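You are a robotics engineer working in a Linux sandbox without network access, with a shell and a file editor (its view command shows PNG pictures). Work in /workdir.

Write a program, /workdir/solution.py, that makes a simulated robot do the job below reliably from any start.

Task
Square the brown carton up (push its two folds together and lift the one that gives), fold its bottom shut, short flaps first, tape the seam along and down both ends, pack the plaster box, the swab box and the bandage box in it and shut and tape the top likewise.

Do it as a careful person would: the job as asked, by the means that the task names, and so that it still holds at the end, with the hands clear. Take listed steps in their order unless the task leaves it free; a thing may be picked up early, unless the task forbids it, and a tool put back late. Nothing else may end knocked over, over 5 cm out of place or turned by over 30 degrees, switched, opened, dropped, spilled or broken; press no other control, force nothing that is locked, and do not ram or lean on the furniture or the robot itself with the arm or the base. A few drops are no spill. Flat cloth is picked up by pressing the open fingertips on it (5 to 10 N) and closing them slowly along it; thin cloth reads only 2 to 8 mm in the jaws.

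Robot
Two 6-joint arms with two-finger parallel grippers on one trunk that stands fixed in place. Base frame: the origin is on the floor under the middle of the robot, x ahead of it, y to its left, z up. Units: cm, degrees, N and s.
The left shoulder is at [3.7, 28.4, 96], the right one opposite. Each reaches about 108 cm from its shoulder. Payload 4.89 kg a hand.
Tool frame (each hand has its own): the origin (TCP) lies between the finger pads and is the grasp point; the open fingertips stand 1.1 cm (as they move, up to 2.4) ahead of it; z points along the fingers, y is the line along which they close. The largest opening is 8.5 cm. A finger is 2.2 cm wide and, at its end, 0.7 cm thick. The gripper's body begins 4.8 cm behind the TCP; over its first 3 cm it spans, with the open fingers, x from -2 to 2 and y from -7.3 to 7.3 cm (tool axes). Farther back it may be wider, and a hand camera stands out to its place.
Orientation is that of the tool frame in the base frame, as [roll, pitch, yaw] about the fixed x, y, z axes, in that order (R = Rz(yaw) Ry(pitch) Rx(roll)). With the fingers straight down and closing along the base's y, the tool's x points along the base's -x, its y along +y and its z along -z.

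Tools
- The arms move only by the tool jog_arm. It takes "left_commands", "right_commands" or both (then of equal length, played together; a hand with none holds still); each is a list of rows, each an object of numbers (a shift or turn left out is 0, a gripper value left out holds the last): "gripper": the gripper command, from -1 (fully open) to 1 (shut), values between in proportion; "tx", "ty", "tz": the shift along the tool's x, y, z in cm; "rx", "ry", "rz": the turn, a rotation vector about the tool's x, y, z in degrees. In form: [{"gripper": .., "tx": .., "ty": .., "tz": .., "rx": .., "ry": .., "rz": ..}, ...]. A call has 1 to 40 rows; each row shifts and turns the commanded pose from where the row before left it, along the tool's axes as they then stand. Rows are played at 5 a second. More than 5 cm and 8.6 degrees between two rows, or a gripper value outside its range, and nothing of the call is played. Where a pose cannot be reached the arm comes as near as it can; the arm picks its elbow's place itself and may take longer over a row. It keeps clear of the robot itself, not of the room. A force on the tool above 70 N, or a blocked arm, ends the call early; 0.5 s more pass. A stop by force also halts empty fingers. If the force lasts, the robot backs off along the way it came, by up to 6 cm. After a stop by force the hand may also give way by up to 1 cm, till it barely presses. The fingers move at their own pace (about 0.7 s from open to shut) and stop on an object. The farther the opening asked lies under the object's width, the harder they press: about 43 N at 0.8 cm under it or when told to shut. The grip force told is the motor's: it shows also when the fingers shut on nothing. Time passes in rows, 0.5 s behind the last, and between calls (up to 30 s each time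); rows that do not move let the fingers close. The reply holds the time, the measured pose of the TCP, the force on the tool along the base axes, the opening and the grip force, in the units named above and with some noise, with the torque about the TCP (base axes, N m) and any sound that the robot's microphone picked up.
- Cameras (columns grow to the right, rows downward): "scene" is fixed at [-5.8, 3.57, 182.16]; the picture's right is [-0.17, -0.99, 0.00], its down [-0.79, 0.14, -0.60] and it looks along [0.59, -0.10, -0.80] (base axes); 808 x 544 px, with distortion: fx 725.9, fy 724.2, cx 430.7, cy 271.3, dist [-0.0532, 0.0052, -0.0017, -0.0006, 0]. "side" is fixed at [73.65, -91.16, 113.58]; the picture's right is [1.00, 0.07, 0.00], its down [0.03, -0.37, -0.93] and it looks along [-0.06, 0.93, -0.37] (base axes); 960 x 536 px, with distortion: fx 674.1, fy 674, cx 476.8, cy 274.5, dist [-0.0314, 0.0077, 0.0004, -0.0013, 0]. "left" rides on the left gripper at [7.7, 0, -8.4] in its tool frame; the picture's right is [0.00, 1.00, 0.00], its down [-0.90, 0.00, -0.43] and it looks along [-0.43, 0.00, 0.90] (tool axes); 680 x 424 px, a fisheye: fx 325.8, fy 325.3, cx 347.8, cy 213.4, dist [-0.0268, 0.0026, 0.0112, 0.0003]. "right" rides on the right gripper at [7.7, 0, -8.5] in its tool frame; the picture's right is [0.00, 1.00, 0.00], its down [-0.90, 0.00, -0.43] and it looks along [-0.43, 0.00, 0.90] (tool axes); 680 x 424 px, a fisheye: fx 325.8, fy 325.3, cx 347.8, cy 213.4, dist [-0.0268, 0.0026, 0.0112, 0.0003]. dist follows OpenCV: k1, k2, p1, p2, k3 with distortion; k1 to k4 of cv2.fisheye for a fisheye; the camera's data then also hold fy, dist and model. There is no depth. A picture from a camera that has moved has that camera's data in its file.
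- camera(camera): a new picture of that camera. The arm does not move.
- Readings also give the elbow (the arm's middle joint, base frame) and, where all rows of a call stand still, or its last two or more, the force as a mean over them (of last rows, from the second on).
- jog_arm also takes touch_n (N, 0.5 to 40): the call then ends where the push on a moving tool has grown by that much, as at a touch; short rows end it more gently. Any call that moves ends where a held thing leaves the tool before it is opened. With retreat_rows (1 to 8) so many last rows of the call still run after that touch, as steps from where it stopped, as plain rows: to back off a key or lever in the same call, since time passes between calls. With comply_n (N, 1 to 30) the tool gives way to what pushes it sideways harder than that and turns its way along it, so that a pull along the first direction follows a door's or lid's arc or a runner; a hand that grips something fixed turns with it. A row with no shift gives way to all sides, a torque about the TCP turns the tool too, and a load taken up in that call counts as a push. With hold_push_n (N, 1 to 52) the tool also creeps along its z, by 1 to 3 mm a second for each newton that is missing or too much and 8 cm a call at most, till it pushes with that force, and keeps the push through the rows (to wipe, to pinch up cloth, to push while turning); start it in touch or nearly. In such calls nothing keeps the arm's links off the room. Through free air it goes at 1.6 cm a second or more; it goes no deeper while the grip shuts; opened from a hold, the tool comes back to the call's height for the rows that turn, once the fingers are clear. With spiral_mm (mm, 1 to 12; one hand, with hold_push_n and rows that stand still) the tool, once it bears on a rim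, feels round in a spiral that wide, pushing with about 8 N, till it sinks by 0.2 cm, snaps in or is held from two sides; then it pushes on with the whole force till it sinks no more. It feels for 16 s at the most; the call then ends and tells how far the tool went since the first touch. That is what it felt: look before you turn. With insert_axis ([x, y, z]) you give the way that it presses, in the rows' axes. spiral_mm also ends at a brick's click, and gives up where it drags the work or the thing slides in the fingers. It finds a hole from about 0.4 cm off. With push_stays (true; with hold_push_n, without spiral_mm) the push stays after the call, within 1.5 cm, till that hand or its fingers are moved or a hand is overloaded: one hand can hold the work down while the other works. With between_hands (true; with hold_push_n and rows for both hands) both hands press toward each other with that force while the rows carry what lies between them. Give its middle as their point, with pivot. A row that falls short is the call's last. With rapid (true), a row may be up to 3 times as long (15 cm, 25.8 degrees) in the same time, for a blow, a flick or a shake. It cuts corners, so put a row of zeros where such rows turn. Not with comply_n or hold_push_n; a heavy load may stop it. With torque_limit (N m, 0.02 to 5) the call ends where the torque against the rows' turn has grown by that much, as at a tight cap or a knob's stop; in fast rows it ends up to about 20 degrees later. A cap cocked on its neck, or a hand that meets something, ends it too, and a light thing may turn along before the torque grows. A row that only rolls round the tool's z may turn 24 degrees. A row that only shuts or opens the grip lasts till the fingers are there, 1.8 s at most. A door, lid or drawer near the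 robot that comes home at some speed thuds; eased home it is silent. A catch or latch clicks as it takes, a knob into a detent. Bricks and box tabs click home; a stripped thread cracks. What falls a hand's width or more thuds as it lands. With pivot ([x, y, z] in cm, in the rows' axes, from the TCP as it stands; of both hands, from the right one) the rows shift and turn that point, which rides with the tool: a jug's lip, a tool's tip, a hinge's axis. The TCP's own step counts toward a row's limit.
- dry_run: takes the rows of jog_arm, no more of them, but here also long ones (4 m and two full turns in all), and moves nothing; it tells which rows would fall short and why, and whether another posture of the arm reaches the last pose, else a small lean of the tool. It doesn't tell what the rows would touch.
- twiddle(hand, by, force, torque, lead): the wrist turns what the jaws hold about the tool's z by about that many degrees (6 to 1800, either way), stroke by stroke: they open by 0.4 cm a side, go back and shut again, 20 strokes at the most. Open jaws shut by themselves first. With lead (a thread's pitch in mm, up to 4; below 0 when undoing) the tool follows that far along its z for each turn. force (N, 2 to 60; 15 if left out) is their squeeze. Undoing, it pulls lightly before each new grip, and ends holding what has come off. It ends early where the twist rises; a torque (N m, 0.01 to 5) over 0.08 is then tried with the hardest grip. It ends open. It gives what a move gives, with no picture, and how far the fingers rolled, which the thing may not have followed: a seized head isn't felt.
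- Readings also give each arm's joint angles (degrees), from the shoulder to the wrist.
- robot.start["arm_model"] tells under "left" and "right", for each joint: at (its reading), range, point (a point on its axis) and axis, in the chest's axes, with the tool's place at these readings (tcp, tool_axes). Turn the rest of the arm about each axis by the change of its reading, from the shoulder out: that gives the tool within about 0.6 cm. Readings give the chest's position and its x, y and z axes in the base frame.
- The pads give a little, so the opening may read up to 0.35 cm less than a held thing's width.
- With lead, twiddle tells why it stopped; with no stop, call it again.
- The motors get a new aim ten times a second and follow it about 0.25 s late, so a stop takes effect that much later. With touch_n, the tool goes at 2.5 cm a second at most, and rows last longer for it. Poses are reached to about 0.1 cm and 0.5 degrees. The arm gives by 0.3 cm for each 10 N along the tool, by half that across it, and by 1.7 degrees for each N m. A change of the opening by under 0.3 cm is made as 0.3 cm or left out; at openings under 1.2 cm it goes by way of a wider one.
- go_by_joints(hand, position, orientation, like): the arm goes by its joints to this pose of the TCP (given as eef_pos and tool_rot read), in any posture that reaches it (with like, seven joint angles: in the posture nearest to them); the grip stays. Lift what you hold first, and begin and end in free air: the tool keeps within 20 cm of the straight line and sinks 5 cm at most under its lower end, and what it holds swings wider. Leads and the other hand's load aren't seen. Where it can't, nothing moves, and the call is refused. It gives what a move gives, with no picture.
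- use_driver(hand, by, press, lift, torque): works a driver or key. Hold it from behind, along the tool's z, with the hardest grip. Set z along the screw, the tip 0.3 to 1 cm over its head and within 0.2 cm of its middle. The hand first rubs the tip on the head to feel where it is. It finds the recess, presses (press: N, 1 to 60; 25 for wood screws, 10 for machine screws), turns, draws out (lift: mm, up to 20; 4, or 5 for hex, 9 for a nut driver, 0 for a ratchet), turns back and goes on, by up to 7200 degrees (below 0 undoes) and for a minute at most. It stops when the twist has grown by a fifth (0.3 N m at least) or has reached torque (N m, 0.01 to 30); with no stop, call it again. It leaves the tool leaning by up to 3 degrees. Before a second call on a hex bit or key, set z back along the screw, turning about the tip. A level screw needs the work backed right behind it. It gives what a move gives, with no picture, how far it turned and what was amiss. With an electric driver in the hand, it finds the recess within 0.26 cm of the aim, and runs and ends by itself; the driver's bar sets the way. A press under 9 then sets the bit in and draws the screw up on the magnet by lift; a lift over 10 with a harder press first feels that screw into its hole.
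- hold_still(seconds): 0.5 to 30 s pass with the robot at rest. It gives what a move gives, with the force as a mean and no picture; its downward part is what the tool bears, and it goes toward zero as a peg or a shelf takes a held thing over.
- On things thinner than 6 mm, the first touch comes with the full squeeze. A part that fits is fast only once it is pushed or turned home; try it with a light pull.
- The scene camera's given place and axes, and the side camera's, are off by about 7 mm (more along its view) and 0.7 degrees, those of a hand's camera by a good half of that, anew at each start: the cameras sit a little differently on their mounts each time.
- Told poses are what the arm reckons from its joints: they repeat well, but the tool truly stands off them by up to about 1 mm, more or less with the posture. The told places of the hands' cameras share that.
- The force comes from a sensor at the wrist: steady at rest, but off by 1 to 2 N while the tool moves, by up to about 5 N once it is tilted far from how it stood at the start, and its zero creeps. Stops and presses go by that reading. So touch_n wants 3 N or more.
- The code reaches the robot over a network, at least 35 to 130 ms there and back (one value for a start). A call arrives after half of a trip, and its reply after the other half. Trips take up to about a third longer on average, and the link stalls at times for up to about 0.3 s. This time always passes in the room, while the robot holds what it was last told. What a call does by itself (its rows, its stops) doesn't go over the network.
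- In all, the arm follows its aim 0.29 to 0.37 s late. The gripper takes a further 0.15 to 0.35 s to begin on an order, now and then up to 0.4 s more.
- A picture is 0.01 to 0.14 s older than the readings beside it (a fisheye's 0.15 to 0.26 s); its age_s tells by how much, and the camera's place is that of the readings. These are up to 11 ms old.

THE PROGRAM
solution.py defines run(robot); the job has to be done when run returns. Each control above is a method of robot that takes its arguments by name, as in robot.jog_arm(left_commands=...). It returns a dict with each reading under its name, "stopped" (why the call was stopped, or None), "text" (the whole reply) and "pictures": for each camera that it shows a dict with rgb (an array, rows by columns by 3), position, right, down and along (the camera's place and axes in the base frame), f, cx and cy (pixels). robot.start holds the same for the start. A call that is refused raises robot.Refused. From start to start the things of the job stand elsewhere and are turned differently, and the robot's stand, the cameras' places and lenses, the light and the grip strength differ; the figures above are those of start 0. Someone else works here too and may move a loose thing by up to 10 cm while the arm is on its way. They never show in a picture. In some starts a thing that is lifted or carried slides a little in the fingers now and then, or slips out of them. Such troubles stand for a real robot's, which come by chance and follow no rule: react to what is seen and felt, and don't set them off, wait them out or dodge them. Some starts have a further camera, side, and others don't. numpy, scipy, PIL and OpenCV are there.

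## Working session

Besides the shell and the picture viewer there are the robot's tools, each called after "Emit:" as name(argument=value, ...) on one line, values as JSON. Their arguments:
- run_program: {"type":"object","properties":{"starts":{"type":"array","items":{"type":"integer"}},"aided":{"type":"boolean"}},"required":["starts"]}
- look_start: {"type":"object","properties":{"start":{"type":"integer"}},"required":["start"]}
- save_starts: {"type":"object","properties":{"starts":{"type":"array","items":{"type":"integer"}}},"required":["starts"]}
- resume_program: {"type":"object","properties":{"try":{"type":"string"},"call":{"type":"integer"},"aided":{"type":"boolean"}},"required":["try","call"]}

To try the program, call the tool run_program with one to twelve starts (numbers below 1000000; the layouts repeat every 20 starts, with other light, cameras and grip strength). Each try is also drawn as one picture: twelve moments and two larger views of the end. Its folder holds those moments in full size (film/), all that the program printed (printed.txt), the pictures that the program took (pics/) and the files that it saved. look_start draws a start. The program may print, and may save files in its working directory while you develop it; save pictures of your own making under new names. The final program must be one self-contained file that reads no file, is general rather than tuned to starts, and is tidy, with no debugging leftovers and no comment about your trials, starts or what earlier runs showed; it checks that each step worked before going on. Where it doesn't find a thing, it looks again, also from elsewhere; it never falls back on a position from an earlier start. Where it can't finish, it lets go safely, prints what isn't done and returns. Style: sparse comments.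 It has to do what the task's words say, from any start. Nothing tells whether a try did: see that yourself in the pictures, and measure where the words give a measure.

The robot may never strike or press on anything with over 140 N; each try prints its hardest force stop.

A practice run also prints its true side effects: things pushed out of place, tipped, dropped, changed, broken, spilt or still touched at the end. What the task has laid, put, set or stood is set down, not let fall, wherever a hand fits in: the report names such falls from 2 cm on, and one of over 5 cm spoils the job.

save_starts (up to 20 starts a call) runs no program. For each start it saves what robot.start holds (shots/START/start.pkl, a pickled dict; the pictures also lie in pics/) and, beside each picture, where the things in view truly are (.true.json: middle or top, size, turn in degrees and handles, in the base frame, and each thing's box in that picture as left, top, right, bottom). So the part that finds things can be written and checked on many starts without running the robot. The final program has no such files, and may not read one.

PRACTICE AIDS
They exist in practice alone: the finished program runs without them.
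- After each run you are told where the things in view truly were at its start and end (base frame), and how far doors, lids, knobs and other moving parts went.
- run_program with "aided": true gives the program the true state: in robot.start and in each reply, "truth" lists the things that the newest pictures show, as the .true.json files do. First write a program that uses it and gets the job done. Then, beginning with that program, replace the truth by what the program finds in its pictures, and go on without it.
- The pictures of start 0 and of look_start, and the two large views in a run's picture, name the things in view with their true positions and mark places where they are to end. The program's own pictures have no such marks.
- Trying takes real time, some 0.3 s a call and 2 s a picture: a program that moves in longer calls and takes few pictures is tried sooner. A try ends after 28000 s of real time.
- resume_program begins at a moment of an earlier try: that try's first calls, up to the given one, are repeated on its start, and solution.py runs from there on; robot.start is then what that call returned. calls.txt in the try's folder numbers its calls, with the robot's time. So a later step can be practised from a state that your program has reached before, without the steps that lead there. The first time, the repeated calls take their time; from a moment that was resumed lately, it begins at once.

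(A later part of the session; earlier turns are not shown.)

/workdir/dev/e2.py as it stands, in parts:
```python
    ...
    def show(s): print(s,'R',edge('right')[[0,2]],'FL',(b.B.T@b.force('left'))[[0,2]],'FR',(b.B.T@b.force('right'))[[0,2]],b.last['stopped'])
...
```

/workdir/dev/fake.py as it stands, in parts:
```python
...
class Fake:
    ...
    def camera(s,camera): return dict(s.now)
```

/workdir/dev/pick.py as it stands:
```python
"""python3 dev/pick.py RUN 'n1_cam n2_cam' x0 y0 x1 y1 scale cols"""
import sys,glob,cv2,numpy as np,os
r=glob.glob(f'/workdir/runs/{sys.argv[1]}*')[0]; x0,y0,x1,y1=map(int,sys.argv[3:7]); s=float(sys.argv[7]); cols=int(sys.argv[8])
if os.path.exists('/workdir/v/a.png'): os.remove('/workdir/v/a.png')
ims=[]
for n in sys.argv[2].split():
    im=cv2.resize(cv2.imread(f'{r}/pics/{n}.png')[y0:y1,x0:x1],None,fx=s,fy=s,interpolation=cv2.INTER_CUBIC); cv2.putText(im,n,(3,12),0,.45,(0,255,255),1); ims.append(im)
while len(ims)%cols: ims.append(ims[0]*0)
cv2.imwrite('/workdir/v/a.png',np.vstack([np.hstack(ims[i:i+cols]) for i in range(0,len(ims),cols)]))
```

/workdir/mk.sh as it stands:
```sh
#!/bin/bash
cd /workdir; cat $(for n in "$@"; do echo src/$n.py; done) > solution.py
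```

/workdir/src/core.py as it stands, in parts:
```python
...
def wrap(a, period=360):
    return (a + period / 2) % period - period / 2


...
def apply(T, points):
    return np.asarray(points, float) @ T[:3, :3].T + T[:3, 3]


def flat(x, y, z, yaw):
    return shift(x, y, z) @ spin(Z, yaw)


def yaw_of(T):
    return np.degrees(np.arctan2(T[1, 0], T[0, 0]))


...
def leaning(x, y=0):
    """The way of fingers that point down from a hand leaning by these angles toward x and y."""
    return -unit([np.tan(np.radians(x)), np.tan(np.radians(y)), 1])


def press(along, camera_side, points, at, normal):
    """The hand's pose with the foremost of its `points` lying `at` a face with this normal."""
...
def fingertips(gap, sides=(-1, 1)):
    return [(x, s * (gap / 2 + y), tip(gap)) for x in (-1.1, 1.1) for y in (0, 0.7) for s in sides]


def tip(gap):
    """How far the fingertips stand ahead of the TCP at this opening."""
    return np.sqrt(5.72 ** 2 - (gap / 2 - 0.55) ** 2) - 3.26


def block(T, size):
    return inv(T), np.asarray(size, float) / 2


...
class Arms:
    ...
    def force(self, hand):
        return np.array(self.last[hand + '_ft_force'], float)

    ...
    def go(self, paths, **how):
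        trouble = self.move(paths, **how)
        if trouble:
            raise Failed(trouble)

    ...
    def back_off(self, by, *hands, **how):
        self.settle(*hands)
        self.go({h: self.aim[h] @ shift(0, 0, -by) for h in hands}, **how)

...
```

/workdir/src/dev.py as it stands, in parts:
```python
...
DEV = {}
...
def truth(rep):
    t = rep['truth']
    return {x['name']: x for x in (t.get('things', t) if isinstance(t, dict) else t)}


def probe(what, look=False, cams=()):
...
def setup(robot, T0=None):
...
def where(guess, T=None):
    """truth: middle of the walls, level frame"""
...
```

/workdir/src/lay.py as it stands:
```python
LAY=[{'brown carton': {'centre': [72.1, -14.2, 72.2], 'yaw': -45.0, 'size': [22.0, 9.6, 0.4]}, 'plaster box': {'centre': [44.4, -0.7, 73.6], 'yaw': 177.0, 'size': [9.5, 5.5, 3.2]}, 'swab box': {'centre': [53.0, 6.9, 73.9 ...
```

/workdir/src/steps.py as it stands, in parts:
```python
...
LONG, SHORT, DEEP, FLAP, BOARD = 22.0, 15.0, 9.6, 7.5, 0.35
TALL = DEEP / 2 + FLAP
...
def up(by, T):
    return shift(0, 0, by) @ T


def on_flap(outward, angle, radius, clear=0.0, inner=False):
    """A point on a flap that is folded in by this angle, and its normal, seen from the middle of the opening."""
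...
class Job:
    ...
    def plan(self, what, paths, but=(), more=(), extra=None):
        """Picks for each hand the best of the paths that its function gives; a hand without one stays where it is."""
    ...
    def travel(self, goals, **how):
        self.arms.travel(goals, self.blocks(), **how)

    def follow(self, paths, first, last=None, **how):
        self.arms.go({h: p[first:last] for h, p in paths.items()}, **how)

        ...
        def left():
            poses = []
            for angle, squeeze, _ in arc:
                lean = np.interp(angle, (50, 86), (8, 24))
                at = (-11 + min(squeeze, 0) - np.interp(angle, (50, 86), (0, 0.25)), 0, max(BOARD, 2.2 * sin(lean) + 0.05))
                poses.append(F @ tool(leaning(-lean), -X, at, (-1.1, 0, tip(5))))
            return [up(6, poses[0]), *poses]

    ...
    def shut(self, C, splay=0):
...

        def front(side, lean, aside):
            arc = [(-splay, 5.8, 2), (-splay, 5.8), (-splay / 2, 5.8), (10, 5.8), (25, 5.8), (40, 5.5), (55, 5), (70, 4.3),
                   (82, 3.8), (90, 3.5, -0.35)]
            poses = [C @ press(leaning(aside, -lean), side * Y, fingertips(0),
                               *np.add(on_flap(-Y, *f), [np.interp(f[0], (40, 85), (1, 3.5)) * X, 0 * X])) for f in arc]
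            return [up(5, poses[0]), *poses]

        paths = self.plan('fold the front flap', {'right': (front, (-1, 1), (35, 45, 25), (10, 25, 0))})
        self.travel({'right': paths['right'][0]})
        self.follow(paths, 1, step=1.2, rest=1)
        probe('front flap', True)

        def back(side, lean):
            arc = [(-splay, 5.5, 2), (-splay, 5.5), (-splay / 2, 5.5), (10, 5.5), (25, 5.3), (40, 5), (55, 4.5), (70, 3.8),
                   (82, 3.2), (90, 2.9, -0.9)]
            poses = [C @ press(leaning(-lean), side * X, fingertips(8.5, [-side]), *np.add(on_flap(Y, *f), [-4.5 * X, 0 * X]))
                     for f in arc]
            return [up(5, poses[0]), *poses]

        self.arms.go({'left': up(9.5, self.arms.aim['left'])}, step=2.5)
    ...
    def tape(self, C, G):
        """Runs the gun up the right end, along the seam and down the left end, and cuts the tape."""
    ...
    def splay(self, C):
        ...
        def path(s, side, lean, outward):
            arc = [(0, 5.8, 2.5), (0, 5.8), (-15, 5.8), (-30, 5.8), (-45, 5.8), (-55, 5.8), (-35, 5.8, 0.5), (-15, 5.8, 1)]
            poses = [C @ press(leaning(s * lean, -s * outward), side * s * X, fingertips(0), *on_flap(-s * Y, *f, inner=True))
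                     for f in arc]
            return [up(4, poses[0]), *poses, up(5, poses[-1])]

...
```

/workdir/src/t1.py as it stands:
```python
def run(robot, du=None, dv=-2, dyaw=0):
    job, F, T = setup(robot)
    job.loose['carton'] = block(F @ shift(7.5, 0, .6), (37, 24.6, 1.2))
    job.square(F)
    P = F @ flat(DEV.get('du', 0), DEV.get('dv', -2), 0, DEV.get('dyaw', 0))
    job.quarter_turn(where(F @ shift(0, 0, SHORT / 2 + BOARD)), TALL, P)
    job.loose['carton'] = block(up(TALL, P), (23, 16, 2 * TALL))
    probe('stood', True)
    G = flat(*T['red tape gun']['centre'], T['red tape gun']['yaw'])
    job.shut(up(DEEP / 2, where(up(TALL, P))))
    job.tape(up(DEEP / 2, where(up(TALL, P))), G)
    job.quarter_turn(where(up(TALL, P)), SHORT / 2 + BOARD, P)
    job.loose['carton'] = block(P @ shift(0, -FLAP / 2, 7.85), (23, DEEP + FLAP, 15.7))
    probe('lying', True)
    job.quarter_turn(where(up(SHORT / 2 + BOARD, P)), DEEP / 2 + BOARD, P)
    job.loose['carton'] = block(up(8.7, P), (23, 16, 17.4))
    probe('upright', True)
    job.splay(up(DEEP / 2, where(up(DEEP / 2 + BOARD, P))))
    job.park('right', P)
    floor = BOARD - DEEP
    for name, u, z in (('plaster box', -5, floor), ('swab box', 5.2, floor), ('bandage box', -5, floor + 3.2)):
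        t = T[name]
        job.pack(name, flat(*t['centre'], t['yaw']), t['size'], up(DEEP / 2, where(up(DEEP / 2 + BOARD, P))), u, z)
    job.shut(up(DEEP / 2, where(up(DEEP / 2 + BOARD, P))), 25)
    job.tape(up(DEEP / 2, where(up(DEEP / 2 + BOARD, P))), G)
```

Emit:
run_program(starts=[13], aided=true)

```text
start 13: the program crashed; ended at 162 s after 65 calls; force stops 0; side effects: carton back bottom is still touched; picture: runs/030_start13/film.png
truly, at the start (base frame, cm): brown carton middle [65.0, -7.1, 72.2], turned -45.0 degrees; plaster box middle [42.1, 6.0, 73.6], turned -45.0 degrees; brown carton inside top [62.0, -10.1, 79.8], turned -45.0 degrees; swab box middle [48.8, 12.7, 73.9], turned -45.0 degrees; bandage box middle [58.8, 17.6, 73.8], turned 11.0 degrees; brown carton back bottom flap middle [69.5, -23.8, 73.1], turned to 0.0 degrees (shut 90.0, open 0.0); brown carton right bottom flap middle [72.3, -26.0, 72.4], turned to -0.0 degrees (shut 90.0, open 0.0); brown carton back wall middle [75.6, -17.7, 73.1], turned to 178.0 degrees (shut 90.0, open 0.0); brown carton right wall middle [78.1, -20.2, 72.4], turned to 2.0 degrees (shut 90.0, open 0.0); brown carton front bottom flap middle [58.9, -13.2, 72.2], turned to 0.0 degrees (shut 90.0, open 0.0); brown carton right top flap middle [83.9, -14.3, 72.4], turned to -0.0 degrees (shut 90.0, open 0.0); brown carton back top flap middle [81.7, -11.6, 73.1], turned to 0.0 degrees (shut 90.0, open 0.0); brown carton left bottom flap middle [56.7, -10.4, 72.8], turned to 0.0 degrees (shut 90.0, open 0.0); red tape gun middle [96.5, -32.9, 74.9], turned 45.0 degrees; brown carton left wall middle [62.5, -4.6, 72.8], turned to 2.0 degrees (shut 90.0, open 0.0); brown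 carton front top flap middle [71.1, -1.0, 72.2], turned to 0.0 degrees (shut 90.0, open 0.0)
truly, at the end (base frame, cm): brown carton middle [51.6, 7.9, 84.5], turned -72.0 degrees; plaster box middle [41.4, 6.8, 73.6], turned -38.0 degrees; brown carton inside top [58.9, 10.3, 88.7], turned -72.0 degrees; swab box middle [44.2, 20.2, 73.9], turned -37.0 degrees; bandage box middle [64.1, 25.7, 73.8], turned -29.0 degrees; brown carton right bottom flap middle [61.3, 2.7, 91.1], turned to 54.8 degrees (shut 90.0, open 0.0); brown carton back bottom flap middle [66.3, 12.9, 93.0], turned to -2.5 degrees (shut 90.0, open 0.0); brown carton right wall middle [62.3, -0.3, 84.4], turned to 90.8 degrees (shut 90.0, open 0.0); brown carton front bottom flap middle [49.1, 7.1, 92.1], turned to -44.5 degrees (shut 90.0, open 0.0); red tape gun middle [97.1, -32.0, 74.9], turned 45.0 degrees; brown carton back wall middle [66.1, 12.9, 84.4], turned to 89.2 degrees (shut 90.0, open 0.0); brown carton left bottom flap middle [56.5, 18.0, 90.9], turned to 58.2 degrees (shut 90.0, open 0.0); brown carton right top flap middle [62.2, -0.3, 76.2], turned to -0.1 degrees (shut 90.0, open 0.0); brown carton left wall middle [55.4, 21.0, 84.4], turned to 90.8 degrees (shut 90.0, open 0.0); brown carton back top flap middle [65.8, 12.8, 75.8], turned to 3.6 degrees (shut 90.0, open 0.0); brown carton front top flap middle [51.6, 7.9, 75.9], turned to 1.5 degrees (shut 90.0, open 0.0)
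truly, parts that move: brown carton back bottom flap turns from 90 (shut) to 0 (open) degrees: 0 at the start, -13.3 to 6 on the way, -2.5 at the end; brown carton right bottom flap turns from 90 (shut) to 0 (open) degrees: -0 at the start, -0 to 94.4 on the way, 54.8 at the end; brown carton back wall turns from 90 (shut) to 0 (open) degrees: 178 at the start, 45.4 to 178 on the way, 89.2 at the end; brown carton right wall turns from 90 (shut) to 0 (open) degrees: 2 at the start, 2 to 134.6 on the way, 90.8 at the end; brown carton front bottom flap turns from 90 (shut) to 0 (open) degrees: 0 at the start, -85.6 to 6.4 on the way, -44.5 at the end; brown carton right top flap turns from 90 (shut) to 0 (open) degrees: -0 at the start, -0.1 to -0 on the way, -0.1 at the end; brown carton back top flap turns from 90 (shut) to 0 (open) degrees: 0 at the start, 0 to 12.1 on the way, 3.6 at the end; brown carton left bottom flap turns from 90 (shut) to 0 (open) degrees: 0 at the start, 0 to 98.8 on the way, 58.2 at the end
.   3.5] T [-0.11  0.11  0.46] g 8.51 [ 27  30 106 170  80 -15]
    r [ 2.51  4.29 38.66] e [ 0.24  0.03 -0.29] F [8.7 6.9 2. ] T [ 0.52 -0.85 -0.35] g 2.21 [  3  21 100 158  37 119]
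plan hold the carton from behind 0.55 {'left': (1, 45, -5, 0), 'right': ()}
[edge [-11.11   0.59   0.43]] t=133.2  []
    l [-9.16  3.9  18.4 ] e [ 0.05 -0.21  0.09] F [ -8.5 -14.1   8.7] T [1.05 0.13 0.33] g 8.55 [ 10  30  98 126  46 -95]
    r [-19.88  -9.74  35.19] e [ 0.43  0.29 -1.75] F [12.1 14.1  2.2] T [ 1.5  -1.34  0.35] g 2.87 [ 19   6 138 208  54 121]
[far -15.50 [-14.6   -0.11  -0.76]] t=139.6  []
    l [-9.05  4.13 18.47] e [0.16 0.02 0.16] F [-1.7 -4.1  2.4] T [0.33 0.06 0.38] g 8.51 [  9  30  98 126  46 -95]
    r [-25.01 -13.09  32.2 ] e [-0.02 -0.1   0.08] F [0.8 1.1 8.9] T [ 0.38 -0.96  0.3 ] g 2.84 [ 28   9 144 222  66 118]
[down [-14.     0.59  -5.49]] t=142.6  []
    l [-8.93  4.21 18.62] e [0.28 0.1  0.31] F [ 4.2 -0.3  4. ] T [ 0.18 -0.03  0.44] g 8.42 [  9  30  98 126  46 -94]
    r [-25.47 -13.38  26.44] e [-0.48 -0.39  0.72] F [-4.5 -0.4 20.2] T [ 2.06 -2.48  1.12] g 3.73 [ 28  25 146 243  65 116]
[cut [-13.72   0.62  -5.76]] t=144.3  []
    l [-8.85  4.28 18.57] e [0.36 0.17 0.26] F [7.6 0.9 1.6] T [0.34 0.03 0.66] g 8.25 [  9  30  98 126  46 -94]
    r [-22.62 -11.67  28.55] e [-0.41 -0.44  0.68] F [-5.5 -2.1 22.3] T [ 2.11 -2.43  1.22] g 3.93 [ 21  16 143 225  56 120]
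[taped] t=161.3  []
    l [-8.98  4.27 24.42] e [ 0.04  0.04 -0.24] F [-1.8 -0.4  0.7] T [ 0.11 -0.12  0.19] g 8.51 [  9  26  95 117  46 -95]
    r [42.16 -5.63 11.41] e [-0.07  0.34 -1.62] F [1.7 0.4 1.2] T [-0.12  0.25  0.08] g 5.05 [-15  51  71 136  66 -57]
    STATE backB=-2 backT=4 backW=89 frontB=-44 frontT=2 leftB=58 leftT=1 leftW=91 rightT=-0 rightW=91
     brown carton [-20.08   1.13  12.5 ] yaw -27.0 tilt 90
     red tape gun [40.31  5.09  2.9 ] yaw 90.0 tilt 0
carton off by [-16.69   9.99   0.1 ] -27.1
Traceback (most recent call last):
  File "solution.py", line 737, in run
    job.quarter_turn(where(up(TALL, P)), SHORT / 2 + BOARD, P)
                     ~~~~~^^^^^^^^^^^^^
  File "solution.py", line 721, in where
    if norm(D[:3, 3]) > 5: raise Failed('carton astray')
                           ^^^^^^^^^^^^^^^^^^^^^^^^^^^^^
<run_path>.Failed: carton astray
```

```bash
cd /workdir; cat > dev/show.sh <<'E'
#!/bin/bash
# dev/show.sh RUN from-pattern to-pattern
sed -n "/$2/,/$3/p" /workdir/runs/$1*/printed.txt | sed -E 's/ T \[[^]]*\]//; s/ \[ *-?[0-9]+( +-?[0-9]+){5}\]//; s/ +/ /g; s/\[ /[/g' | cut -c1-200
E
chmod +x dev/show.sh; dev/show.sh 030 'peak' '\[shut' ; grep -n camera runs/030*/calls.txt | tr '\n' ' '; python3 dev/pick.py 030 "$(ls runs/030*/pics | grep side.png | sed 's/.png//' | sed -n '10,11p' | tr '\n' ' ')" 280 40 640 400 1.5 2
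```

```text
[peak] t=31.0 []
 l [-11.13 -0.06 13.75] e [0.08 -0.06 -0. ] F [-0.9 1.3 2.1] g 5.05
 r [17.39 -0.01 21.28] e [0.01 0.01 -0.06] F [1. 1.1 1.2] g 0.0
 STATE backB=0 backT=0 backW=45 frontB=0 frontT=0 leftB=-0 leftT=-0 leftW=135 rightB=-0 rightT=-0 rightW=135
 brown carton [0.49 0.07 0.2 ] yaw 0.0 tilt 0
[squared] t=34.8 []
 l [-0.88 -0.01 22.04] e [0.11 -0.01 -0.04] F [-0.6 0.8 0.3] g 5.05
 r [17.39 -0. 21.27] e [0.02 0.01 -0.07] F [1.1 1. 1.2] g 0.0
 STATE backB=0 backT=0 backW=91 frontB=0 frontT=0 leftB=-0 leftT=-0 leftW=89 rightB=-0 rightT=-0 rightW=89
 brown carton [0.49 0.07 0.2 ] yaw 0.0 tilt 0
carton off by [0.64 -0. 0.05] 0.4
plan turn the carton over 1.0 {'left': (45, 45, 0), 'right': (38, 20, 25)}
push 0 0.07205184283054382
push 0.22062107015932125 3.427385331165961
push 0.36667917391118876 6.366071206611712
push 0.4474331470975952 8.555373163922397
[turned] t=56.5 []
 l [-13.36 -1.51 13.01] e [-0.18 -0.02 0.1 ] F [-8.7 -0.4 4.2] g 5.08
 r [13.83 -2.76 13.61] e [0.4 -0.06 0.14] F [8.2 1.4 1.4] g 0.0
[stood] t=58.2 []
 l [-16.14 -1.47 16.87] e [-0.01 0.01 -0.04] F [-1.4 0.3 2.6] g 5.05
 r [16.43 -2.74 17.53] e [0.05 -0.04 0.06] F [1.3 1.1 0.9] g 0.0
 STATE backB=0 backT=0 backW=90 frontB=0 frontT=0 leftB=-0 leftT=-0 leftW=90 rightB=-0 rightT=-0 rightW=90
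 brown carton [0.07 -9.83 12.4 ] yaw -1.0 tilt 90
carton off by [0.07 -0.19 0.1 ] -0.7
plan fold the short flaps 1.0 {'left': (1, 20), 'right': (1, 45, 15)}
[short flaps] t=72.5 []
 l [-0.13 0.5 17.51] e [0.02 -0.02 0.33] F [-1.5 -0.4 5.6] g 8.61
 r [13.85 0.36 29.59] e [0.05 -0.02 -0.01] F [1.5 0.9 1.2] g 0.0
 STATE backB=-2 backT=0 backW=93 frontB=-2 frontT=0 leftB=98 leftT=-0 leftW=87 rightB=91 rightT=-0 rightW=87
 brown carton [0.49 -10.25 12.4 ] yaw -1.0 tilt 90
plan fold the front flap 1.0 {'right': (-1, 35, 10), 'left': None}
[front flap] t=82.0 []
 l [-0.12 0.7 17.47] e [0.04 0.18 0.29] F [-0.8 3.5 4.9] g 8.61
 r [3.73 -6.84 20.1 ] e [-0.1 -0.09 0.29] F [1.5 -6.2 8. ] g 0.0
 STATE backB=6 backT=8 backW=92 frontB=6 frontT=-1 leftB=98 leftT=-0 leftW=88 rightB=91 rightT=-0 rightW=88
 brown carton [2.12 -4.81 12.4 ] yaw 7.0 tilt 90
plan fold the back flap 1.0 {'left': (-1, 35), 'right': None}
[shut] t=93.3 []
5:5 14.2 s camera 7:7 18.1 s camera 10:10 23.5 s camera 13:13 31.1 s camera 15:15 34.9 s camera 16:16 35.0 s camera 26:26 58.3 s camera 27:27 58.4 s camera 31:31 72.6 s camera 34:34 82.1 s camera 39:39 93.4 s camera 40:40 93.5 s camera 64:64 161.4 s camera 65:65 161.5 s camera 
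```

View /workdir/v/a.png

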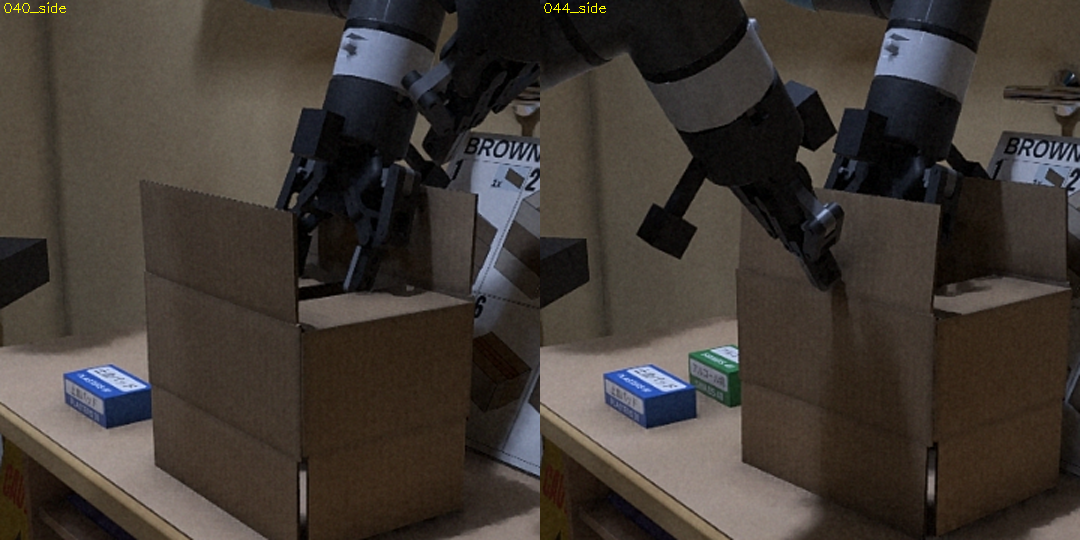

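```bash
cd /workdir; cat >> src/dev.py <<'E'


def resumed(robot, layout=13):
    return setup(robot, LAY[layout])


def state():
    return {n[13:].replace(' flap', '').replace(' bottom', 'B').replace(' top', 'T').replace(' wall', 'W'): t['now']
            for n, t in truth(DEV['job'].arms.robot.camera(camera=DEV['cam'])).items() if 'now' in t}


def brief(what):
    a = DEV['job'].arms; W = inv(DEV['W']); T = truth(a.robot.camera(camera=DEV['cam']))
    s = {n[13:].replace(' flap', '').replace(' bottom', 'B').replace(' top', 'T').replace(' wall', 'W'): round(t['now']) for n, t in T.items() if 'now' in t}
    c = T['brown carton']
    print(what, 'FL', np.round(W[:3, :3] @ a.force('left'), 1), 'FR', np.round(W[:3, :3] @ a.force('right'), 1), ' '.join(f'{k}={v}' for k, v in sorted(s.items()) if v and k != 'backW' and k != 'rightW'), np.round(apply(W, c['centre']), 1), round(wrap(c['yaw'] - yaw_of(DEV['W']))))
E
cat > src/t2.py <<'E'


def run(robot):
    job, F, T = resumed(robot)
    arms = job.arms
    P = F @ flat(0, -2, 0, 0)
    C = up(DEEP / 2, where(up(TALL, P)))
    job.loose['carton'] = block(up(TALL, P), (23, 16, 2 * TALL))
    def at(angle, radius, clear=0, u=0):
        return C @ press(leaning(10, -35), -Y, fingertips(0), *np.add(on_flap(-Y, angle, radius, clear), [u * X, 0 * X]))
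    job.travel({'right': up(5, at(0, 6.9, 2))})
    arms.go({'right': at(0, 6.9, 2)}, rest=3)
    brief('free')
    for a in (0, 4, 8, 14, 22, 32, 45):
        arms.go({'right': at(a, 6.9)}, step=.7, rest=3)
        brief(a)
E
./mk.sh core steps dev lay t2; head -c 300 src/lay.py; python3 -c "
exec(open('/workdir/src/lay.py').read()); print(LAY[13].keys())"
```

```text
LAY=[{'brown carton': {'centre': [72.1, -14.2, 72.2], 'yaw': -45.0, 'size': [22.0, 9.6, 0.4]}, 'plaster box': {'centre': [44.4, -0.7, 73.6], 'yaw': 177.0, 'size': [9.5, 5.5, 3.2]}, 'swab box': {'centre': [53.0, 6.9, 73.9], 'yaw': -32.0, 'size': [8.5, 5.5, 3.8]}, 'bandage box': {'centre': [67.6, 12.dict_keys(['brown carton', 'plaster box', 'swab box', 'bandage box', 'red tape gun'])
```

Emit:
resume_program(try="030_start13", call=31, aided=true)

```text
start 13: the program ran to its end; ended at 92 s after 18 calls; force stops 0; side effects: carton left bottom is still touched; carton right bottom is still touched; carton front bottom is still touched; picture: runs/031_start13/film.png
truly, at the start (base frame, cm): brown carton middle [65.0, -7.1, 72.2], turned -45.0 degrees; plaster box middle [42.1, 6.0, 73.6], turned -45.0 degrees; brown carton inside top [62.0, -10.1, 79.8], turned -45.0 degrees; swab box middle [48.8, 12.7, 73.9], turned -45.0 degrees; bandage box middle [58.8, 17.6, 73.8], turned 11.0 degrees; brown carton back bottom flap middle [69.5, -23.8, 73.1], turned to 0.0 degrees (shut 90.0, open 0.0); brown carton right bottom flap middle [72.3, -26.0, 72.4], turned to -0.0 degrees (shut 90.0, open 0.0); brown carton back wall middle [75.6, -17.7, 73.1], turned to 178.0 degrees (shut 90.0, open 0.0); brown carton right wall middle [78.1, -20.2, 72.4], turned to 2.0 degrees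 (shut 90.0, open 0.0); brown carton front bottom flap middle [58.9, -13.2, 72.2], turned to 0.0 degrees (shut 90.0, open 0.0); brown carton right top flap middle [83.9, -14.3, 72.4], turned to -0.0 degrees (shut 90.0, open 0.0); brown carton back top flap middle [81.7, -11.6, 73.1], turned to 0.0 degrees (shut 90.0, open 0.0); brown carton left bottom flap middle [56.7, -10.4, 72.8], turned to 0.0 degrees (shut 90.0, open 0.0); red tape gun middle [96.5, -32.9, 74.9], turned 45.0 degrees; brown carton left wall middle [62.5, -4.6, 72.8], turned to 2.0 degrees (shut 90.0, open 0.0); brown carton front top flap middle [71.1, -1.0, 72.2], turned to 0.0 degrees (shut 90.0, open 0.0)
truly, at the end (base frame, cm): brown carton middle [59.0, -13.7, 84.4], turned -46.0 degrees; plaster box middle [42.1, 6.0, 73.6], turned -45.0 degrees; brown carton inside top [64.5, -8.3, 88.6], turned -46.0 degrees; swab box middle [48.8, 12.7, 73.9], turned -45.0 degrees; bandage box middle [58.8, 17.6, 73.8], turned 11.0 degrees; brown carton front bottom flap middle [60.6, -12.2, 92.4], turned to 34.6 degrees (shut 90.0, open 0.0); brown carton left bottom flap middle [59.4, -3.4, 88.2], turned to 99.0 degrees (shut 90.0, open 0.0); brown carton back bottom flap middle [70.5, -3.4, 93.0], turned to -1.5 degrees (shut 90.0, open 0.0); brown carton back wall middle [70.4, -3.5, 84.3], turned to 92.6 degrees (shut 90.0, open 0.0); brown carton right bottom flap middle [70.0, -13.7, 88.7], turned to 91.3 degrees (shut 90.0, open 0.0); brown carton left wall middle [56.9, -0.6, 84.4], turned to 87.4 degrees (shut 90.0, open 0.0); brown carton right wall middle [72.5, -16.6, 84.4], turned to 87.4 degrees (shut 90.0, open 0.0); brown carton back top flap middle [70.0, -3.9, 75.7], turned to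 8.8 degrees (shut 90.0, open 0.0); brown carton front top flap middle [59.0, -13.7, 75.8], turned to 0.5 degrees (shut 90.0, open 0.0); brown carton left top flap middle [56.9, -0.6, 76.1], turned to -0.0 degrees (shut 90.0, open 0.0); brown carton right top flap middle [72.5, -16.6, 76.1], turned to -0.0 degrees (shut 90.0, open 0.0)
truly, parts that move: brown carton back bottom flap turns from 90 (shut) to 0 (open) degrees: 0 at the start, -1.9 to 0 on the way, -1.5 at the end; brown carton right bottom flap turns from 90 (shut) to 0 (open) degrees: -0 at the start, -0 to 91.9 on the way, 91.3 at the end; brown carton back wall turns from 90 (shut) to 0 (open) degrees: 178 at the start, 45.4 to 178 on the way, 92.6 at the end; brown carton right wall turns from 90 (shut) to 0 (open) degrees: 2 at the start, 2 to 134.6 on the way, 87.4 at the end; brown carton front bottom flap turns from 90 (shut) to 0 (open) degrees: 0 at the start, -1.5 to 34.6 on the way, 34.6 at the end; brown carton right top flap turns from 90 (shut) to 0 (open) degrees: -0 at the start, -0 to -0 on the way, -0 at the end; brown carton back top flap turns from 90 (shut) to 0 (open) degrees: 0 at the start, 0 to 8.8 on the way, 8.8 at the end; brown carton left bottom flap turns from 90 (shut) to 0 (open) degrees: 0 at the start, 0 to 99.3 on the way, 99 at the end
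carton off by [ 0.85 -0.55  0.1 ] -0.7
free FL [-1.  -0.8  4.5] FR [0.8 0.7 1.9] backB=-2 frontB=-1 leftB=99 leftW=87 rightB=92 [  0.5 -10.3  12.4] -1
0 FL [-1.1 -0.5  4.5] FR [1.1 0.8 1.2] backB=-2 frontB=1 leftB=99 leftW=87 rightB=92 [  0.5 -10.3  12.4] -1
4 FL [-1.  -0.1  4.4] FR [ 2.  -0.4  1.1] backB=-2 frontB=4 leftB=99 leftW=87 rightB=92 [  0.4 -10.2  12.4] -1
8 FL [-0.8  1.8  4.5] FR [ 1.7 -2.1  1.4] backB=-2 frontB=7 leftB=99 leftW=87 rightB=92 [  0.4 -10.2  12.5] -1
14 FL [-0.8  1.9  4.1] FR [ 1.3 -3.3  2.4] backB=-2 backT=2 frontB=11 leftB=99 leftW=88 rightB=92 [  0.5 -10.   12.5] -1
22 FL [-0.9  1.8  3.9] FR [ 2.6 -4.   3.9] backB=-2 backT=6 frontB=14 leftB=99 leftW=87 rightB=92 [ 0.4 -9.3 12.5] -1
32 FL [-0.7  1.7  4. ] FR [ 2.2 -4.2  5.6] backB=-2 backT=9 frontB=20 leftB=99 leftW=87 rightB=91 [ 0.4 -8.9 12.4] -1
45 FL [-0.8  1.6  4. ] FR [ 1.3 -3.6  4.6] backB=-2 backT=9 frontB=35 leftB=99 leftW=87 rightB=91 [ 0.4 -8.9 12.4] -1
```

```bash
cd /workdir
python3 - <<'E'
s=open('src/steps.py').read()
a=s.index("        def front(side, lean, aside):"); b=s.index("        def back(side, lean):")
s=s[:a]+'''        self.shut2(C, splay)

    def shut2(self, C, splay=0):
        def front(side, lean, aside):
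            hand = leaning(aside, -lean), side * Y
            edge = [C @ press(*hand, [(0, y, tip(0)) for y in (-0.7, 0.7)], on_flap(-Y, angle, FLAP - sink)[0] + X - ahead * Y, Z)
                    for angle, sink, ahead in ((0, 0.1, 2.5 + splay / 7), (2, 0.1, 0), (6, 0.4, 0), (15, 0.4, 0), (25, 0.4, 0),
                                               (35, 0.3, 0), (45, 0.2, 0))]
            face = [C @ press(*hand, fingertips(0), *np.add(on_flap(-Y, *f), [u * X, 0 * X]))
                    for u, *f in ((1.5, 58, 5.8), (2.5, 70, 4.8), (3.5, 82, 4), (3.5, 90, 3.5, -0.35))]
            return [up(5, edge[0]), *edge, *face]

        paths = self.plan('fold the front flap', {'right': (front, (-1, 1), (35, 45), (10, 25, 0))})
        self.travel({'right': paths['right'][0]})
        for k in range(1, 12):
            self.follow(paths, k, k + 1, step=1.2, rest=1)
            brief(k) if k in (2, 3, 4, 6, 7, 8, 9, 10, 11) else None

'''+s[b:]
s=s.replace("""        self.follow(paths, 1, step=1.2, rest=1)
        self.arms.back_off(7, 'right')""","""        for k in range(1, 11):
            self.follow(paths, k, k + 1, step=1.2, rest=1)
            brief(k) if k in (1, 4, 6, 8, 10) else None
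        self.arms.back_off(7, 'right')""")
open('src/steps.py','w').write(s)
E
cat > src/t2.py <<'E'


def run(robot):
    job, F, T = resumed(robot)
    P = F @ flat(0, -2, 0, 0)
    C = up(DEEP / 2, where(up(TALL, P)))
    job.loose['carton'] = block(up(TALL, P), (23, 16, 2 * TALL))
    job.shut2(C)
E
./mk.sh core steps dev lay t2
```

```text
(no output)
```

Emit:
resume_program(try="030_start13", call=31, aided=true)

```text
start 13: the program ran to its end; ended at 115 s after 41 calls; force stops 0; side effects: carton back bottom is still touched; carton front bottom is still touched; picture: runs/032_start13/film.png
truly, at the start (base frame, cm): brown carton middle [65.0, -7.1, 72.2], turned -45.0 degrees; plaster box middle [42.1, 6.0, 73.6], turned -45.0 degrees; brown carton inside top [62.0, -10.1, 79.8], turned -45.0 degrees; swab box middle [48.8, 12.7, 73.9], turned -45.0 degrees; bandage box middle [58.8, 17.6, 73.8], turned 11.0 degrees; brown carton back bottom flap middle [69.5, -23.8, 73.1], turned to 0.0 degrees (shut 90.0, open 0.0); brown carton right bottom flap middle [72.3, -26.0, 72.4], turned to -0.0 degrees (shut 90.0, open 0.0); brown carton back wall middle [75.6, -17.7, 73.1], turned to 178.0 degrees (shut 90.0, open 0.0); brown carton right wall middle [78.1, -20.2, 72.4], turned to 2.0 degrees (shut 90.0, open 0.0); brown carton front bottom flap middle [58.9, -13.2, 72.2], turned to 0.0 degrees (shut 90.0, open 0.0); brown carton right top flap middle [83.9, -14.3, 72.4], turned to -0.0 degrees (shut 90.0, open 0.0); brown carton back top flap middle [81.7, -11.6, 73.1], turned to 0.0 degrees (shut 90.0, open 0.0); brown carton left bottom flap middle [56.7, -10.4, 72.8], turned to 0.0 degrees (shut 90.0, open 0.0); red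 tape gun middle [96.5, -32.9, 74.9], turned 45.0 degrees; brown carton left wall middle [62.5, -4.6, 72.8], turned to 2.0 degrees (shut 90.0, open 0.0); brown carton front top flap middle [71.1, -1.0, 72.2], turned to 0.0 degrees (shut 90.0, open 0.0)
truly, at the end (base frame, cm): brown carton middle [58.1, -17.3, 84.4], turned -38.0 degrees; plaster box middle [42.1, 6.0, 73.6], turned -45.0 degrees; brown carton inside top [62.8, -11.2, 88.6], turned -38.0 degrees; swab box middle [48.8, 12.7, 73.9], turned -45.0 degrees; bandage box middle [58.8, 17.6, 73.8], turned 11.0 degrees; brown carton left bottom flap middle [57.1, -7.0, 88.8], turned to 89.4 degrees (shut 90.0, open 0.0); brown carton back bottom flap middle [67.2, -6.6, 92.8], turned to 20.6 degrees (shut 90.0, open 0.0); brown carton front bottom flap middle [60.4, -14.3, 90.0], turned to 78.4 degrees (shut 90.0, open 0.0); brown carton left wall middle [54.2, -4.5, 84.4], turned to 87.4 degrees (shut 90.0, open 0.0); brown carton back wall middle [68.0, -5.5, 84.4], turned to 92.6 degrees (shut 90.0, open 0.0); brown carton right bottom flap middle [69.0, -15.8, 88.9], turned to 88.4 degrees (shut 90.0, open 0.0); brown carton right wall middle [71.9, -18.2, 84.4], turned to 87.4 degrees (shut 90.0, open 0.0); brown carton left top flap middle [54.2, -4.6, 76.1], turned to -0.0 degrees (shut 90.0, open 0.0); brown carton back top flap middle [67.9, -5.7, 75.7], turned to 2.7 degrees (shut 90.0, open 0.0); brown carton front top flap middle [58.2, -17.2, 75.8], turned to 2.6 degrees (shut 90.0, open 0.0); brown carton right top flap middle [71.9, -18.3, 76.1], turned to -0.0 degrees (shut 90.0, open 0.0)
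truly, parts that move: brown carton back bottom flap turns from 90 (shut) to 0 (open) degrees: 0 at the start, -1.9 to 20.6 on the way, 20.6 at the end; brown carton right bottom flap turns from 90 (shut) to 0 (open) degrees: -0 at the start, -0 to 92.2 on the way, 88.4 at the end; brown carton back wall turns from 90 (shut) to 0 (open) degrees: 178 at the start, 90.8 to 178 on the way, 92.6 at the end; brown carton right wall turns from 90 (shut) to 0 (open) degrees: 2 at the start, 2 to 89.2 on the way, 87.4 at the end; brown carton front bottom flap turns from 90 (shut) to 0 (open) degrees: 0 at the start, -1.5 to 88.6 on the way, 78.4 at the end; brown carton right top flap turns from 90 (shut) to 0 (open) degrees: -0 at the start, -0 to -0 on the way, -0 at the end; brown carton back top flap turns from 90 (shut) to 0 (open) degrees: 0 at the start, -2.3 to 2.7 on the way, 2.7 at the end; brown carton left bottom flap turns from 90 (shut) to 0 (open) degrees: 0 at the start, 0 to 98.9 on the way, 89.4 at the end
carton off by [ 0.85 -0.55  0.1 ] -0.7
plan fold the front flap 1.0 {'right': (-1, 35, 10), 'left': None}
2 FL [-0.8 -0.1  4.3] FR [ 2.1 -0.8  2.2] backB=-2 frontB=3 leftB=99 leftW=87 rightB=92 [  0.4 -10.2  12.4] -1
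3 FL [-0.8  0.7  4. ] FR [ 1.1 -2.1  5.8] backB=-2 backT=1 frontB=7 leftB=99 leftW=87 rightB=92 [  0.4 -10.2  12.4] -1
4 FL [-0.8  2.1  4.1] FR [ 1.3 -3.   6.8] backB=-2 backT=1 frontB=14 leftB=99 leftW=88 rightB=92 [  0.5 -10.1  12.4] -1
6 FL [-1.1  2.   4.2] FR [ 2.2 -3.5  4.4] backB=-2 backT=2 frontB=33 leftB=99 leftW=87 rightB=92 [  0.4 -10.   12.4] -1
7 FL [-1.1  2.1  4.1] FR [ 2.4 -3.7  4.9] backB=-2 backT=3 frontB=42 leftB=99 leftW=87 rightB=92 [ 0.4 -9.9 12.4] -1
8 FL [-1.5  0.9  4.7] FR [-0.6 -0.5  6.6] backB=-2 backT=2 frontB=53 leftB=99 leftW=87 rightB=92 [  0.5 -10.   12.4] -1
9 FL [-1.3 -0.8  4.3] FR [-1.9  0.1  8.4] backB=-2 backT=2 frontB=62 leftB=99 leftW=89 rightB=92 [ 1.  -9.9 12.4] 0
10 FL [-0.7 -1.3  4. ] FR [-1.8  1.   8.8] backB=-2 backT=2 frontB=74 leftB=99 leftW=89 rightB=92 [  1.1 -10.   12.4] 0
11 FL [-0.7 -3.4  4.3] FR [-0.6  4.  10.1] backB=-2 backT=2 frontB=84 frontT=1 leftB=99 leftW=89 rightB=92 [  1.1 -10.1  12.4] 0
plan fold the back flap 1.0 {'left': (-1, 35), 'right': None}
1 FL [-0.7  1.   0.7] FR [0.2 1.3 8.2] backB=-2 backT=1 frontB=86 frontT=2 leftB=90 leftW=89 rightB=89 [  1.  -10.2  12.4] 0
4 FL [-2.1  3.3 -0.7] FR [ 0.2 -2.1  7.8] backB=4 backT=1 frontB=86 frontT=1 leftB=90 leftW=88 rightB=89 [  1.2 -10.4  12.4] 2
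6 FL [-2.6  5.6  4.6] FR [ 2.2 -1.6  5.2] backB=9 backT=-2 frontB=88 frontT=6 leftB=90 leftW=87 rightB=90 [  2.  -12.   12.4] 5
8 FL [-4.2  3.3  9.8] FR [ 1.8 -0.1  4.4] backB=15 backT=-2 frontB=88 frontT=7 leftB=90 leftW=87 rightB=90 [  2.4 -12.7  12.3] 7
10 FL [-2.9 -0.8 43. ] FR [1.1 2.6 4.4] backB=21 backT=2 frontB=88 frontT=3 leftB=90 leftW=87 rightB=90 [  2.3 -12.2  12.4] 7
[shut] t=114.5  []
    l [-3.43 -2.38 20.36] e [-0.02  0.11  2.28] F [-3.5  1.1 43.5] T [1.37 1.1  0.13] g 8.55 [ 28  29 103 166  83 -16]
    r [  5.56 -10.97  25.5 ] e [ 0.04  0.05 -0.23] F [1.7 0.7 1.9] T [-0.21  0.17  0.11] g 0.0 [ -3   9 119 147  59 -39]
    STATE backB=21 backT=3 backW=93 frontB=78 frontT=3 leftB=89 leftT=-0 leftW=87 rightB=88 rightT=-0 rightW=87
     brown carton [  2.33 -12.09  12.4 ] yaw 7.0 tilt 90
```

```bash
cd /workdir; python3 - <<'E'
s=open('src/steps.py').read()
s=s.replace("(3.5, 90, 3.5, -0.35))]","(3.5, 90, 3.5, -1.0))]")
s=s.replace("""        for k in range(1, 12):
            self.follow(paths, k, k + 1, step=1.2, rest=1)
            brief(k) if k in (2, 3, 4, 6, 7, 8, 9, 10, 11) else None
""","""        self.follow(paths, 1, step=1.0, rest=1)
        brief('front')
""")
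a=s.index("            arc = [(-splay, 5.5, 2), (-splay, 5.5)"); b=s.index("            return [up(5, poses[0]), *poses]\n\n        self.arms.go({'left': up(9.5")
s=s[:a]+'''            arc = [(-splay, 6.6, 2), (-splay, 6.6), (-splay / 2, 6.7), (10, 6.7), (25, 6.4), (40, 5.9), (55, 5.2), (70, 4.2),
                   (82, 3.3), (90, 2.9, -0.9)]
            poses = [C @ press(leaning(-lean), side * X, fingertips(8.5, [-side]),
                               *np.add(on_flap(Y, *f), [np.interp(f[0], (40, 82), (-2, -4.5)) * X, 0 * X])) for f in arc]
'''+s[b:]
s=s.replace("brief(k) if k in (1, 4, 6, 8, 10) else None","brief(k) if k in (4, 5, 6, 8, 10) else None")
open('src/steps.py','w').write(s)
E
./mk.sh core steps dev lay t2
```

```text
(no output)
```

Emit:
resume_program(try="030_start13", call=31, aided=true)

```text
start 13: the program ran to its end; ended at 104 s after 23 calls; force stops 0; side effects: carton back bottom is still touched; carton front bottom is still touched; picture: runs/033_start13/film.png
truly, at the start (base frame, cm): brown carton middle [65.0, -7.1, 72.2], turned -45.0 degrees; plaster box middle [42.1, 6.0, 73.6], turned -45.0 degrees; brown carton inside top [62.0, -10.1, 79.8], turned -45.0 degrees; swab box middle [48.8, 12.7, 73.9], turned -45.0 degrees; bandage box middle [58.8, 17.6, 73.8], turned 11.0 degrees; brown carton back bottom flap middle [69.5, -23.8, 73.1], turned to 0.0 degrees (shut 90.0, open 0.0); brown carton right bottom flap middle [72.3, -26.0, 72.4], turned to -0.0 degrees (shut 90.0, open 0.0); brown carton back wall middle [75.6, -17.7, 73.1], turned to 178.0 degrees (shut 90.0, open 0.0); brown carton right wall middle [78.1, -20.2, 72.4], turned to 2.0 degrees (shut 90.0, open 0.0); brown carton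 front bottom flap middle [58.9, -13.2, 72.2], turned to 0.0 degrees (shut 90.0, open 0.0); brown carton right top flap middle [83.9, -14.3, 72.4], turned to -0.0 degrees (shut 90.0, open 0.0); brown carton back top flap middle [81.7, -11.6, 73.1], turned to 0.0 degrees (shut 90.0, open 0.0); brown carton left bottom flap middle [56.7, -10.4, 72.8], turned to 0.0 degrees (shut 90.0, open 0.0); red tape gun middle [96.5, -32.9, 74.9], turned 45.0 degrees; brown carton left wall middle [62.5, -4.6, 72.8], turned to 2.0 degrees (shut 90.0, open 0.0); brown carton front top flap middle [71.1, -1.0, 72.2], turned to 0.0 degrees (shut 90.0, open 0.0)
truly, at the end (base frame, cm): brown carton middle [58.4, -15.2, 84.4], turned -45.0 degrees; plaster box middle [42.1, 6.0, 73.6], turned -45.0 degrees; brown carton inside top [63.8, -9.8, 88.6], turned -45.0 degrees; swab box middle [48.8, 12.7, 73.9], turned -45.0 degrees; bandage box middle [58.8, 17.6, 73.8], turned 11.0 degrees; brown carton left bottom flap middle [58.7, -4.7, 88.8], turned to 89.7 degrees (shut 90.0, open 0.0); brown carton front bottom flap middle [61.1, -12.5, 89.2], turned to 90.0 degrees (shut 90.0, open 0.0); brown carton back bottom flap middle [66.8, -7.3, 89.4], turned to 87.8 degrees (shut 90.0, open 0.0); brown carton left wall middle [56.1, -1.9, 84.4], turned to 88.6 degrees (shut 90.0, open 0.0); brown carton back wall middle [69.6, -4.6, 84.4], turned to 91.4 degrees (shut 90.0, open 0.0); brown carton right bottom flap middle [69.2, -15.1, 88.8], turned to 89.7 degrees (shut 90.0, open 0.0); brown carton left top flap middle [56.1, -1.9, 76.1], turned to -0.0 degrees (shut 90.0, open 0.0); brown carton right wall middle [71.9, -17.8, 84.4], turned to 88.6 degrees (shut 90.0, open 0.0);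 brown carton back top flap middle [69.5, -4.6, 75.8], turned to 0.8 degrees (shut 90.0, open 0.0); brown carton front top flap middle [58.5, -15.1, 75.8], turned to 1.6 degrees (shut 90.0, open 0.0); brown carton right top flap middle [71.8, -17.8, 76.2], turned to -0.0 degrees (shut 90.0, open 0.0)
truly, parts that move: brown carton back bottom flap turns from 90 (shut) to 0 (open) degrees: 0 at the start, -1.9 to 87.8 on the way, 87.8 at the end; brown carton right bottom flap turns from 90 (shut) to 0 (open) degrees: -0 at the start, -0 to 92.2 on the way, 89.7 at the end; brown carton back wall turns from 90 (shut) to 0 (open) degrees: 178 at the start, 90.7 to 178 on the way, 91.4 at the end; brown carton right wall turns from 90 (shut) to 0 (open) degrees: 2 at the start, 2 to 89.3 on the way, 88.6 at the end; brown carton front bottom flap turns from 90 (shut) to 0 (open) degrees: 0 at the start, -1.5 to 90.5 on the way, 90 at the end; brown carton right top flap turns from 90 (shut) to 0 (open) degrees: -0 at the start, -0 to -0 on the way, -0 at the end; brown carton back top flap turns from 90 (shut) to 0 (open) degrees: 0 at the start, -0.8 to 0.8 on the way, 0.8 at the end; brown carton left bottom flap turns from 90 (shut) to 0 (open) degrees: 0 at the start, 0 to 98.8 on the way, 89.7 at the end
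carton off by [ 0.85 -0.55  0.1 ] -0.7
plan fold the front flap 1.0 {'right': (-1, 35, 10), 'left': None}
front FL [-0.1 -3.3  4.2] FR [-1.7  5.2 15.4] backB=-2 frontB=90 frontT=1 leftB=99 leftW=89 rightB=92 [  1.  -10.3  12.4] 0
plan fold the back flap 0.81 {'left': (-1, 45), 'right': None}
4 FL [-1.8  4.   0.1] FR [-2.1 -0.8 15.5] backB=6 backT=-1 frontB=90 frontT=3 leftB=90 leftW=89 rightB=90 [  1.1 -10.5  12.4] 0
5 FL [-2.1  7.6  2.6] FR [-1.7 -4.  16.3] backB=19 backT=-1 frontB=90 frontT=3 leftB=90 leftW=88 rightB=90 [  1.  -10.6  12.4] 0
6 FL [-4.1  4.8  7.8] FR [-1.3 -2.2 15.9] backB=33 backT=-1 frontB=90 frontT=3 leftB=90 leftW=88 rightB=90 [  1.1 -10.5  12.4] 0
8 FL [2.  1.6 9.7] FR [-1.3  1.  15.7] backB=61 frontB=90 frontT=2 leftB=90 leftW=88 rightB=90 [  1.  -10.5  12.4] 0
10 FL [ 2.6 -0.8 16.4] FR [-0.6  2.4 15.5] backB=87 frontB=90 frontT=2 leftB=90 leftW=88 rightB=90 [  1.1 -10.4  12.4] 0
[shut] t=104.2  []
    l [-3.54 -2.56 18.89] e [ 0.13 -0.07  0.78] F [ 0.8  0.2 17.4] T [-0.17  0.01 -0.15] g 8.68 [ 26  33 110 186  76 -14]
    r [  5.49 -11.07  24.87] e [-0.02  0.03 -0.59] F [2.2 1.3 1.2] T [-0.22  0.23  0.15] g 0.0 [ -3  10 119 148  59 -39]
    STATE backB=88 backT=1 backW=91 frontB=90 frontT=2 leftB=90 leftT=-0 leftW=89 rightB=90 rightT=-0 rightW=89
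     brown carton [  1.06 -10.39  12.4 ] yaw 0.0 tilt 90
```

```bash
cd /workdir; tail -2 runs/033*/calls.txt; python3 - <<'E'
s=open('src/steps.py').read()
s=s.replace("""        for k in range(1, 11):
            self.follow(paths, k, k + 1, step=1.2, rest=1)
            brief(k) if k in (4, 5, 6, 8, 10) else None
""","""        self.follow(paths, 1, step=1, rest=1)
""").replace("        brief('front')\n","        probe('front flap', True)\n").replace("""        self.shut2(C, splay)

    def shut2(self, C, splay=0):
""","")
s=s.replace("(-55, 5.8), (-35, 5.8, 0.5), (-15, 5.8, 1)]","(-42, 5.8), (-25, 5.8, 0.5), (-10, 5.8, 1)]").replace("(-30, 5.8), (-45, 5.8),","(-25, 5.8), (-35, 5.8),")
open('src/steps.py','w').write(s)
t=open('src/t1.py').read().replace(", 25)",", 20)")
open('src/t1.py','w').write(t)
a=t.index("    job.tape(")
open('src/t2.py','w').write('''

def run(robot):
    job, F, T = resumed(robot)
    P = F @ flat(0, -2, 0, 0)
    job.loose['carton'] = block(up(8.7, P), (23, 16, 17.4))
    G = flat(*T['red tape gun']['centre'], T['red tape gun']['yaw'])
    job.arms.aim['left'] = up(-0.75, job.arms.aim['left'])
'''+t[a:])
E
./mk.sh core steps dev lay t2
```

```text
53 104.2 s jog_arm
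54 104.3 s camera
```

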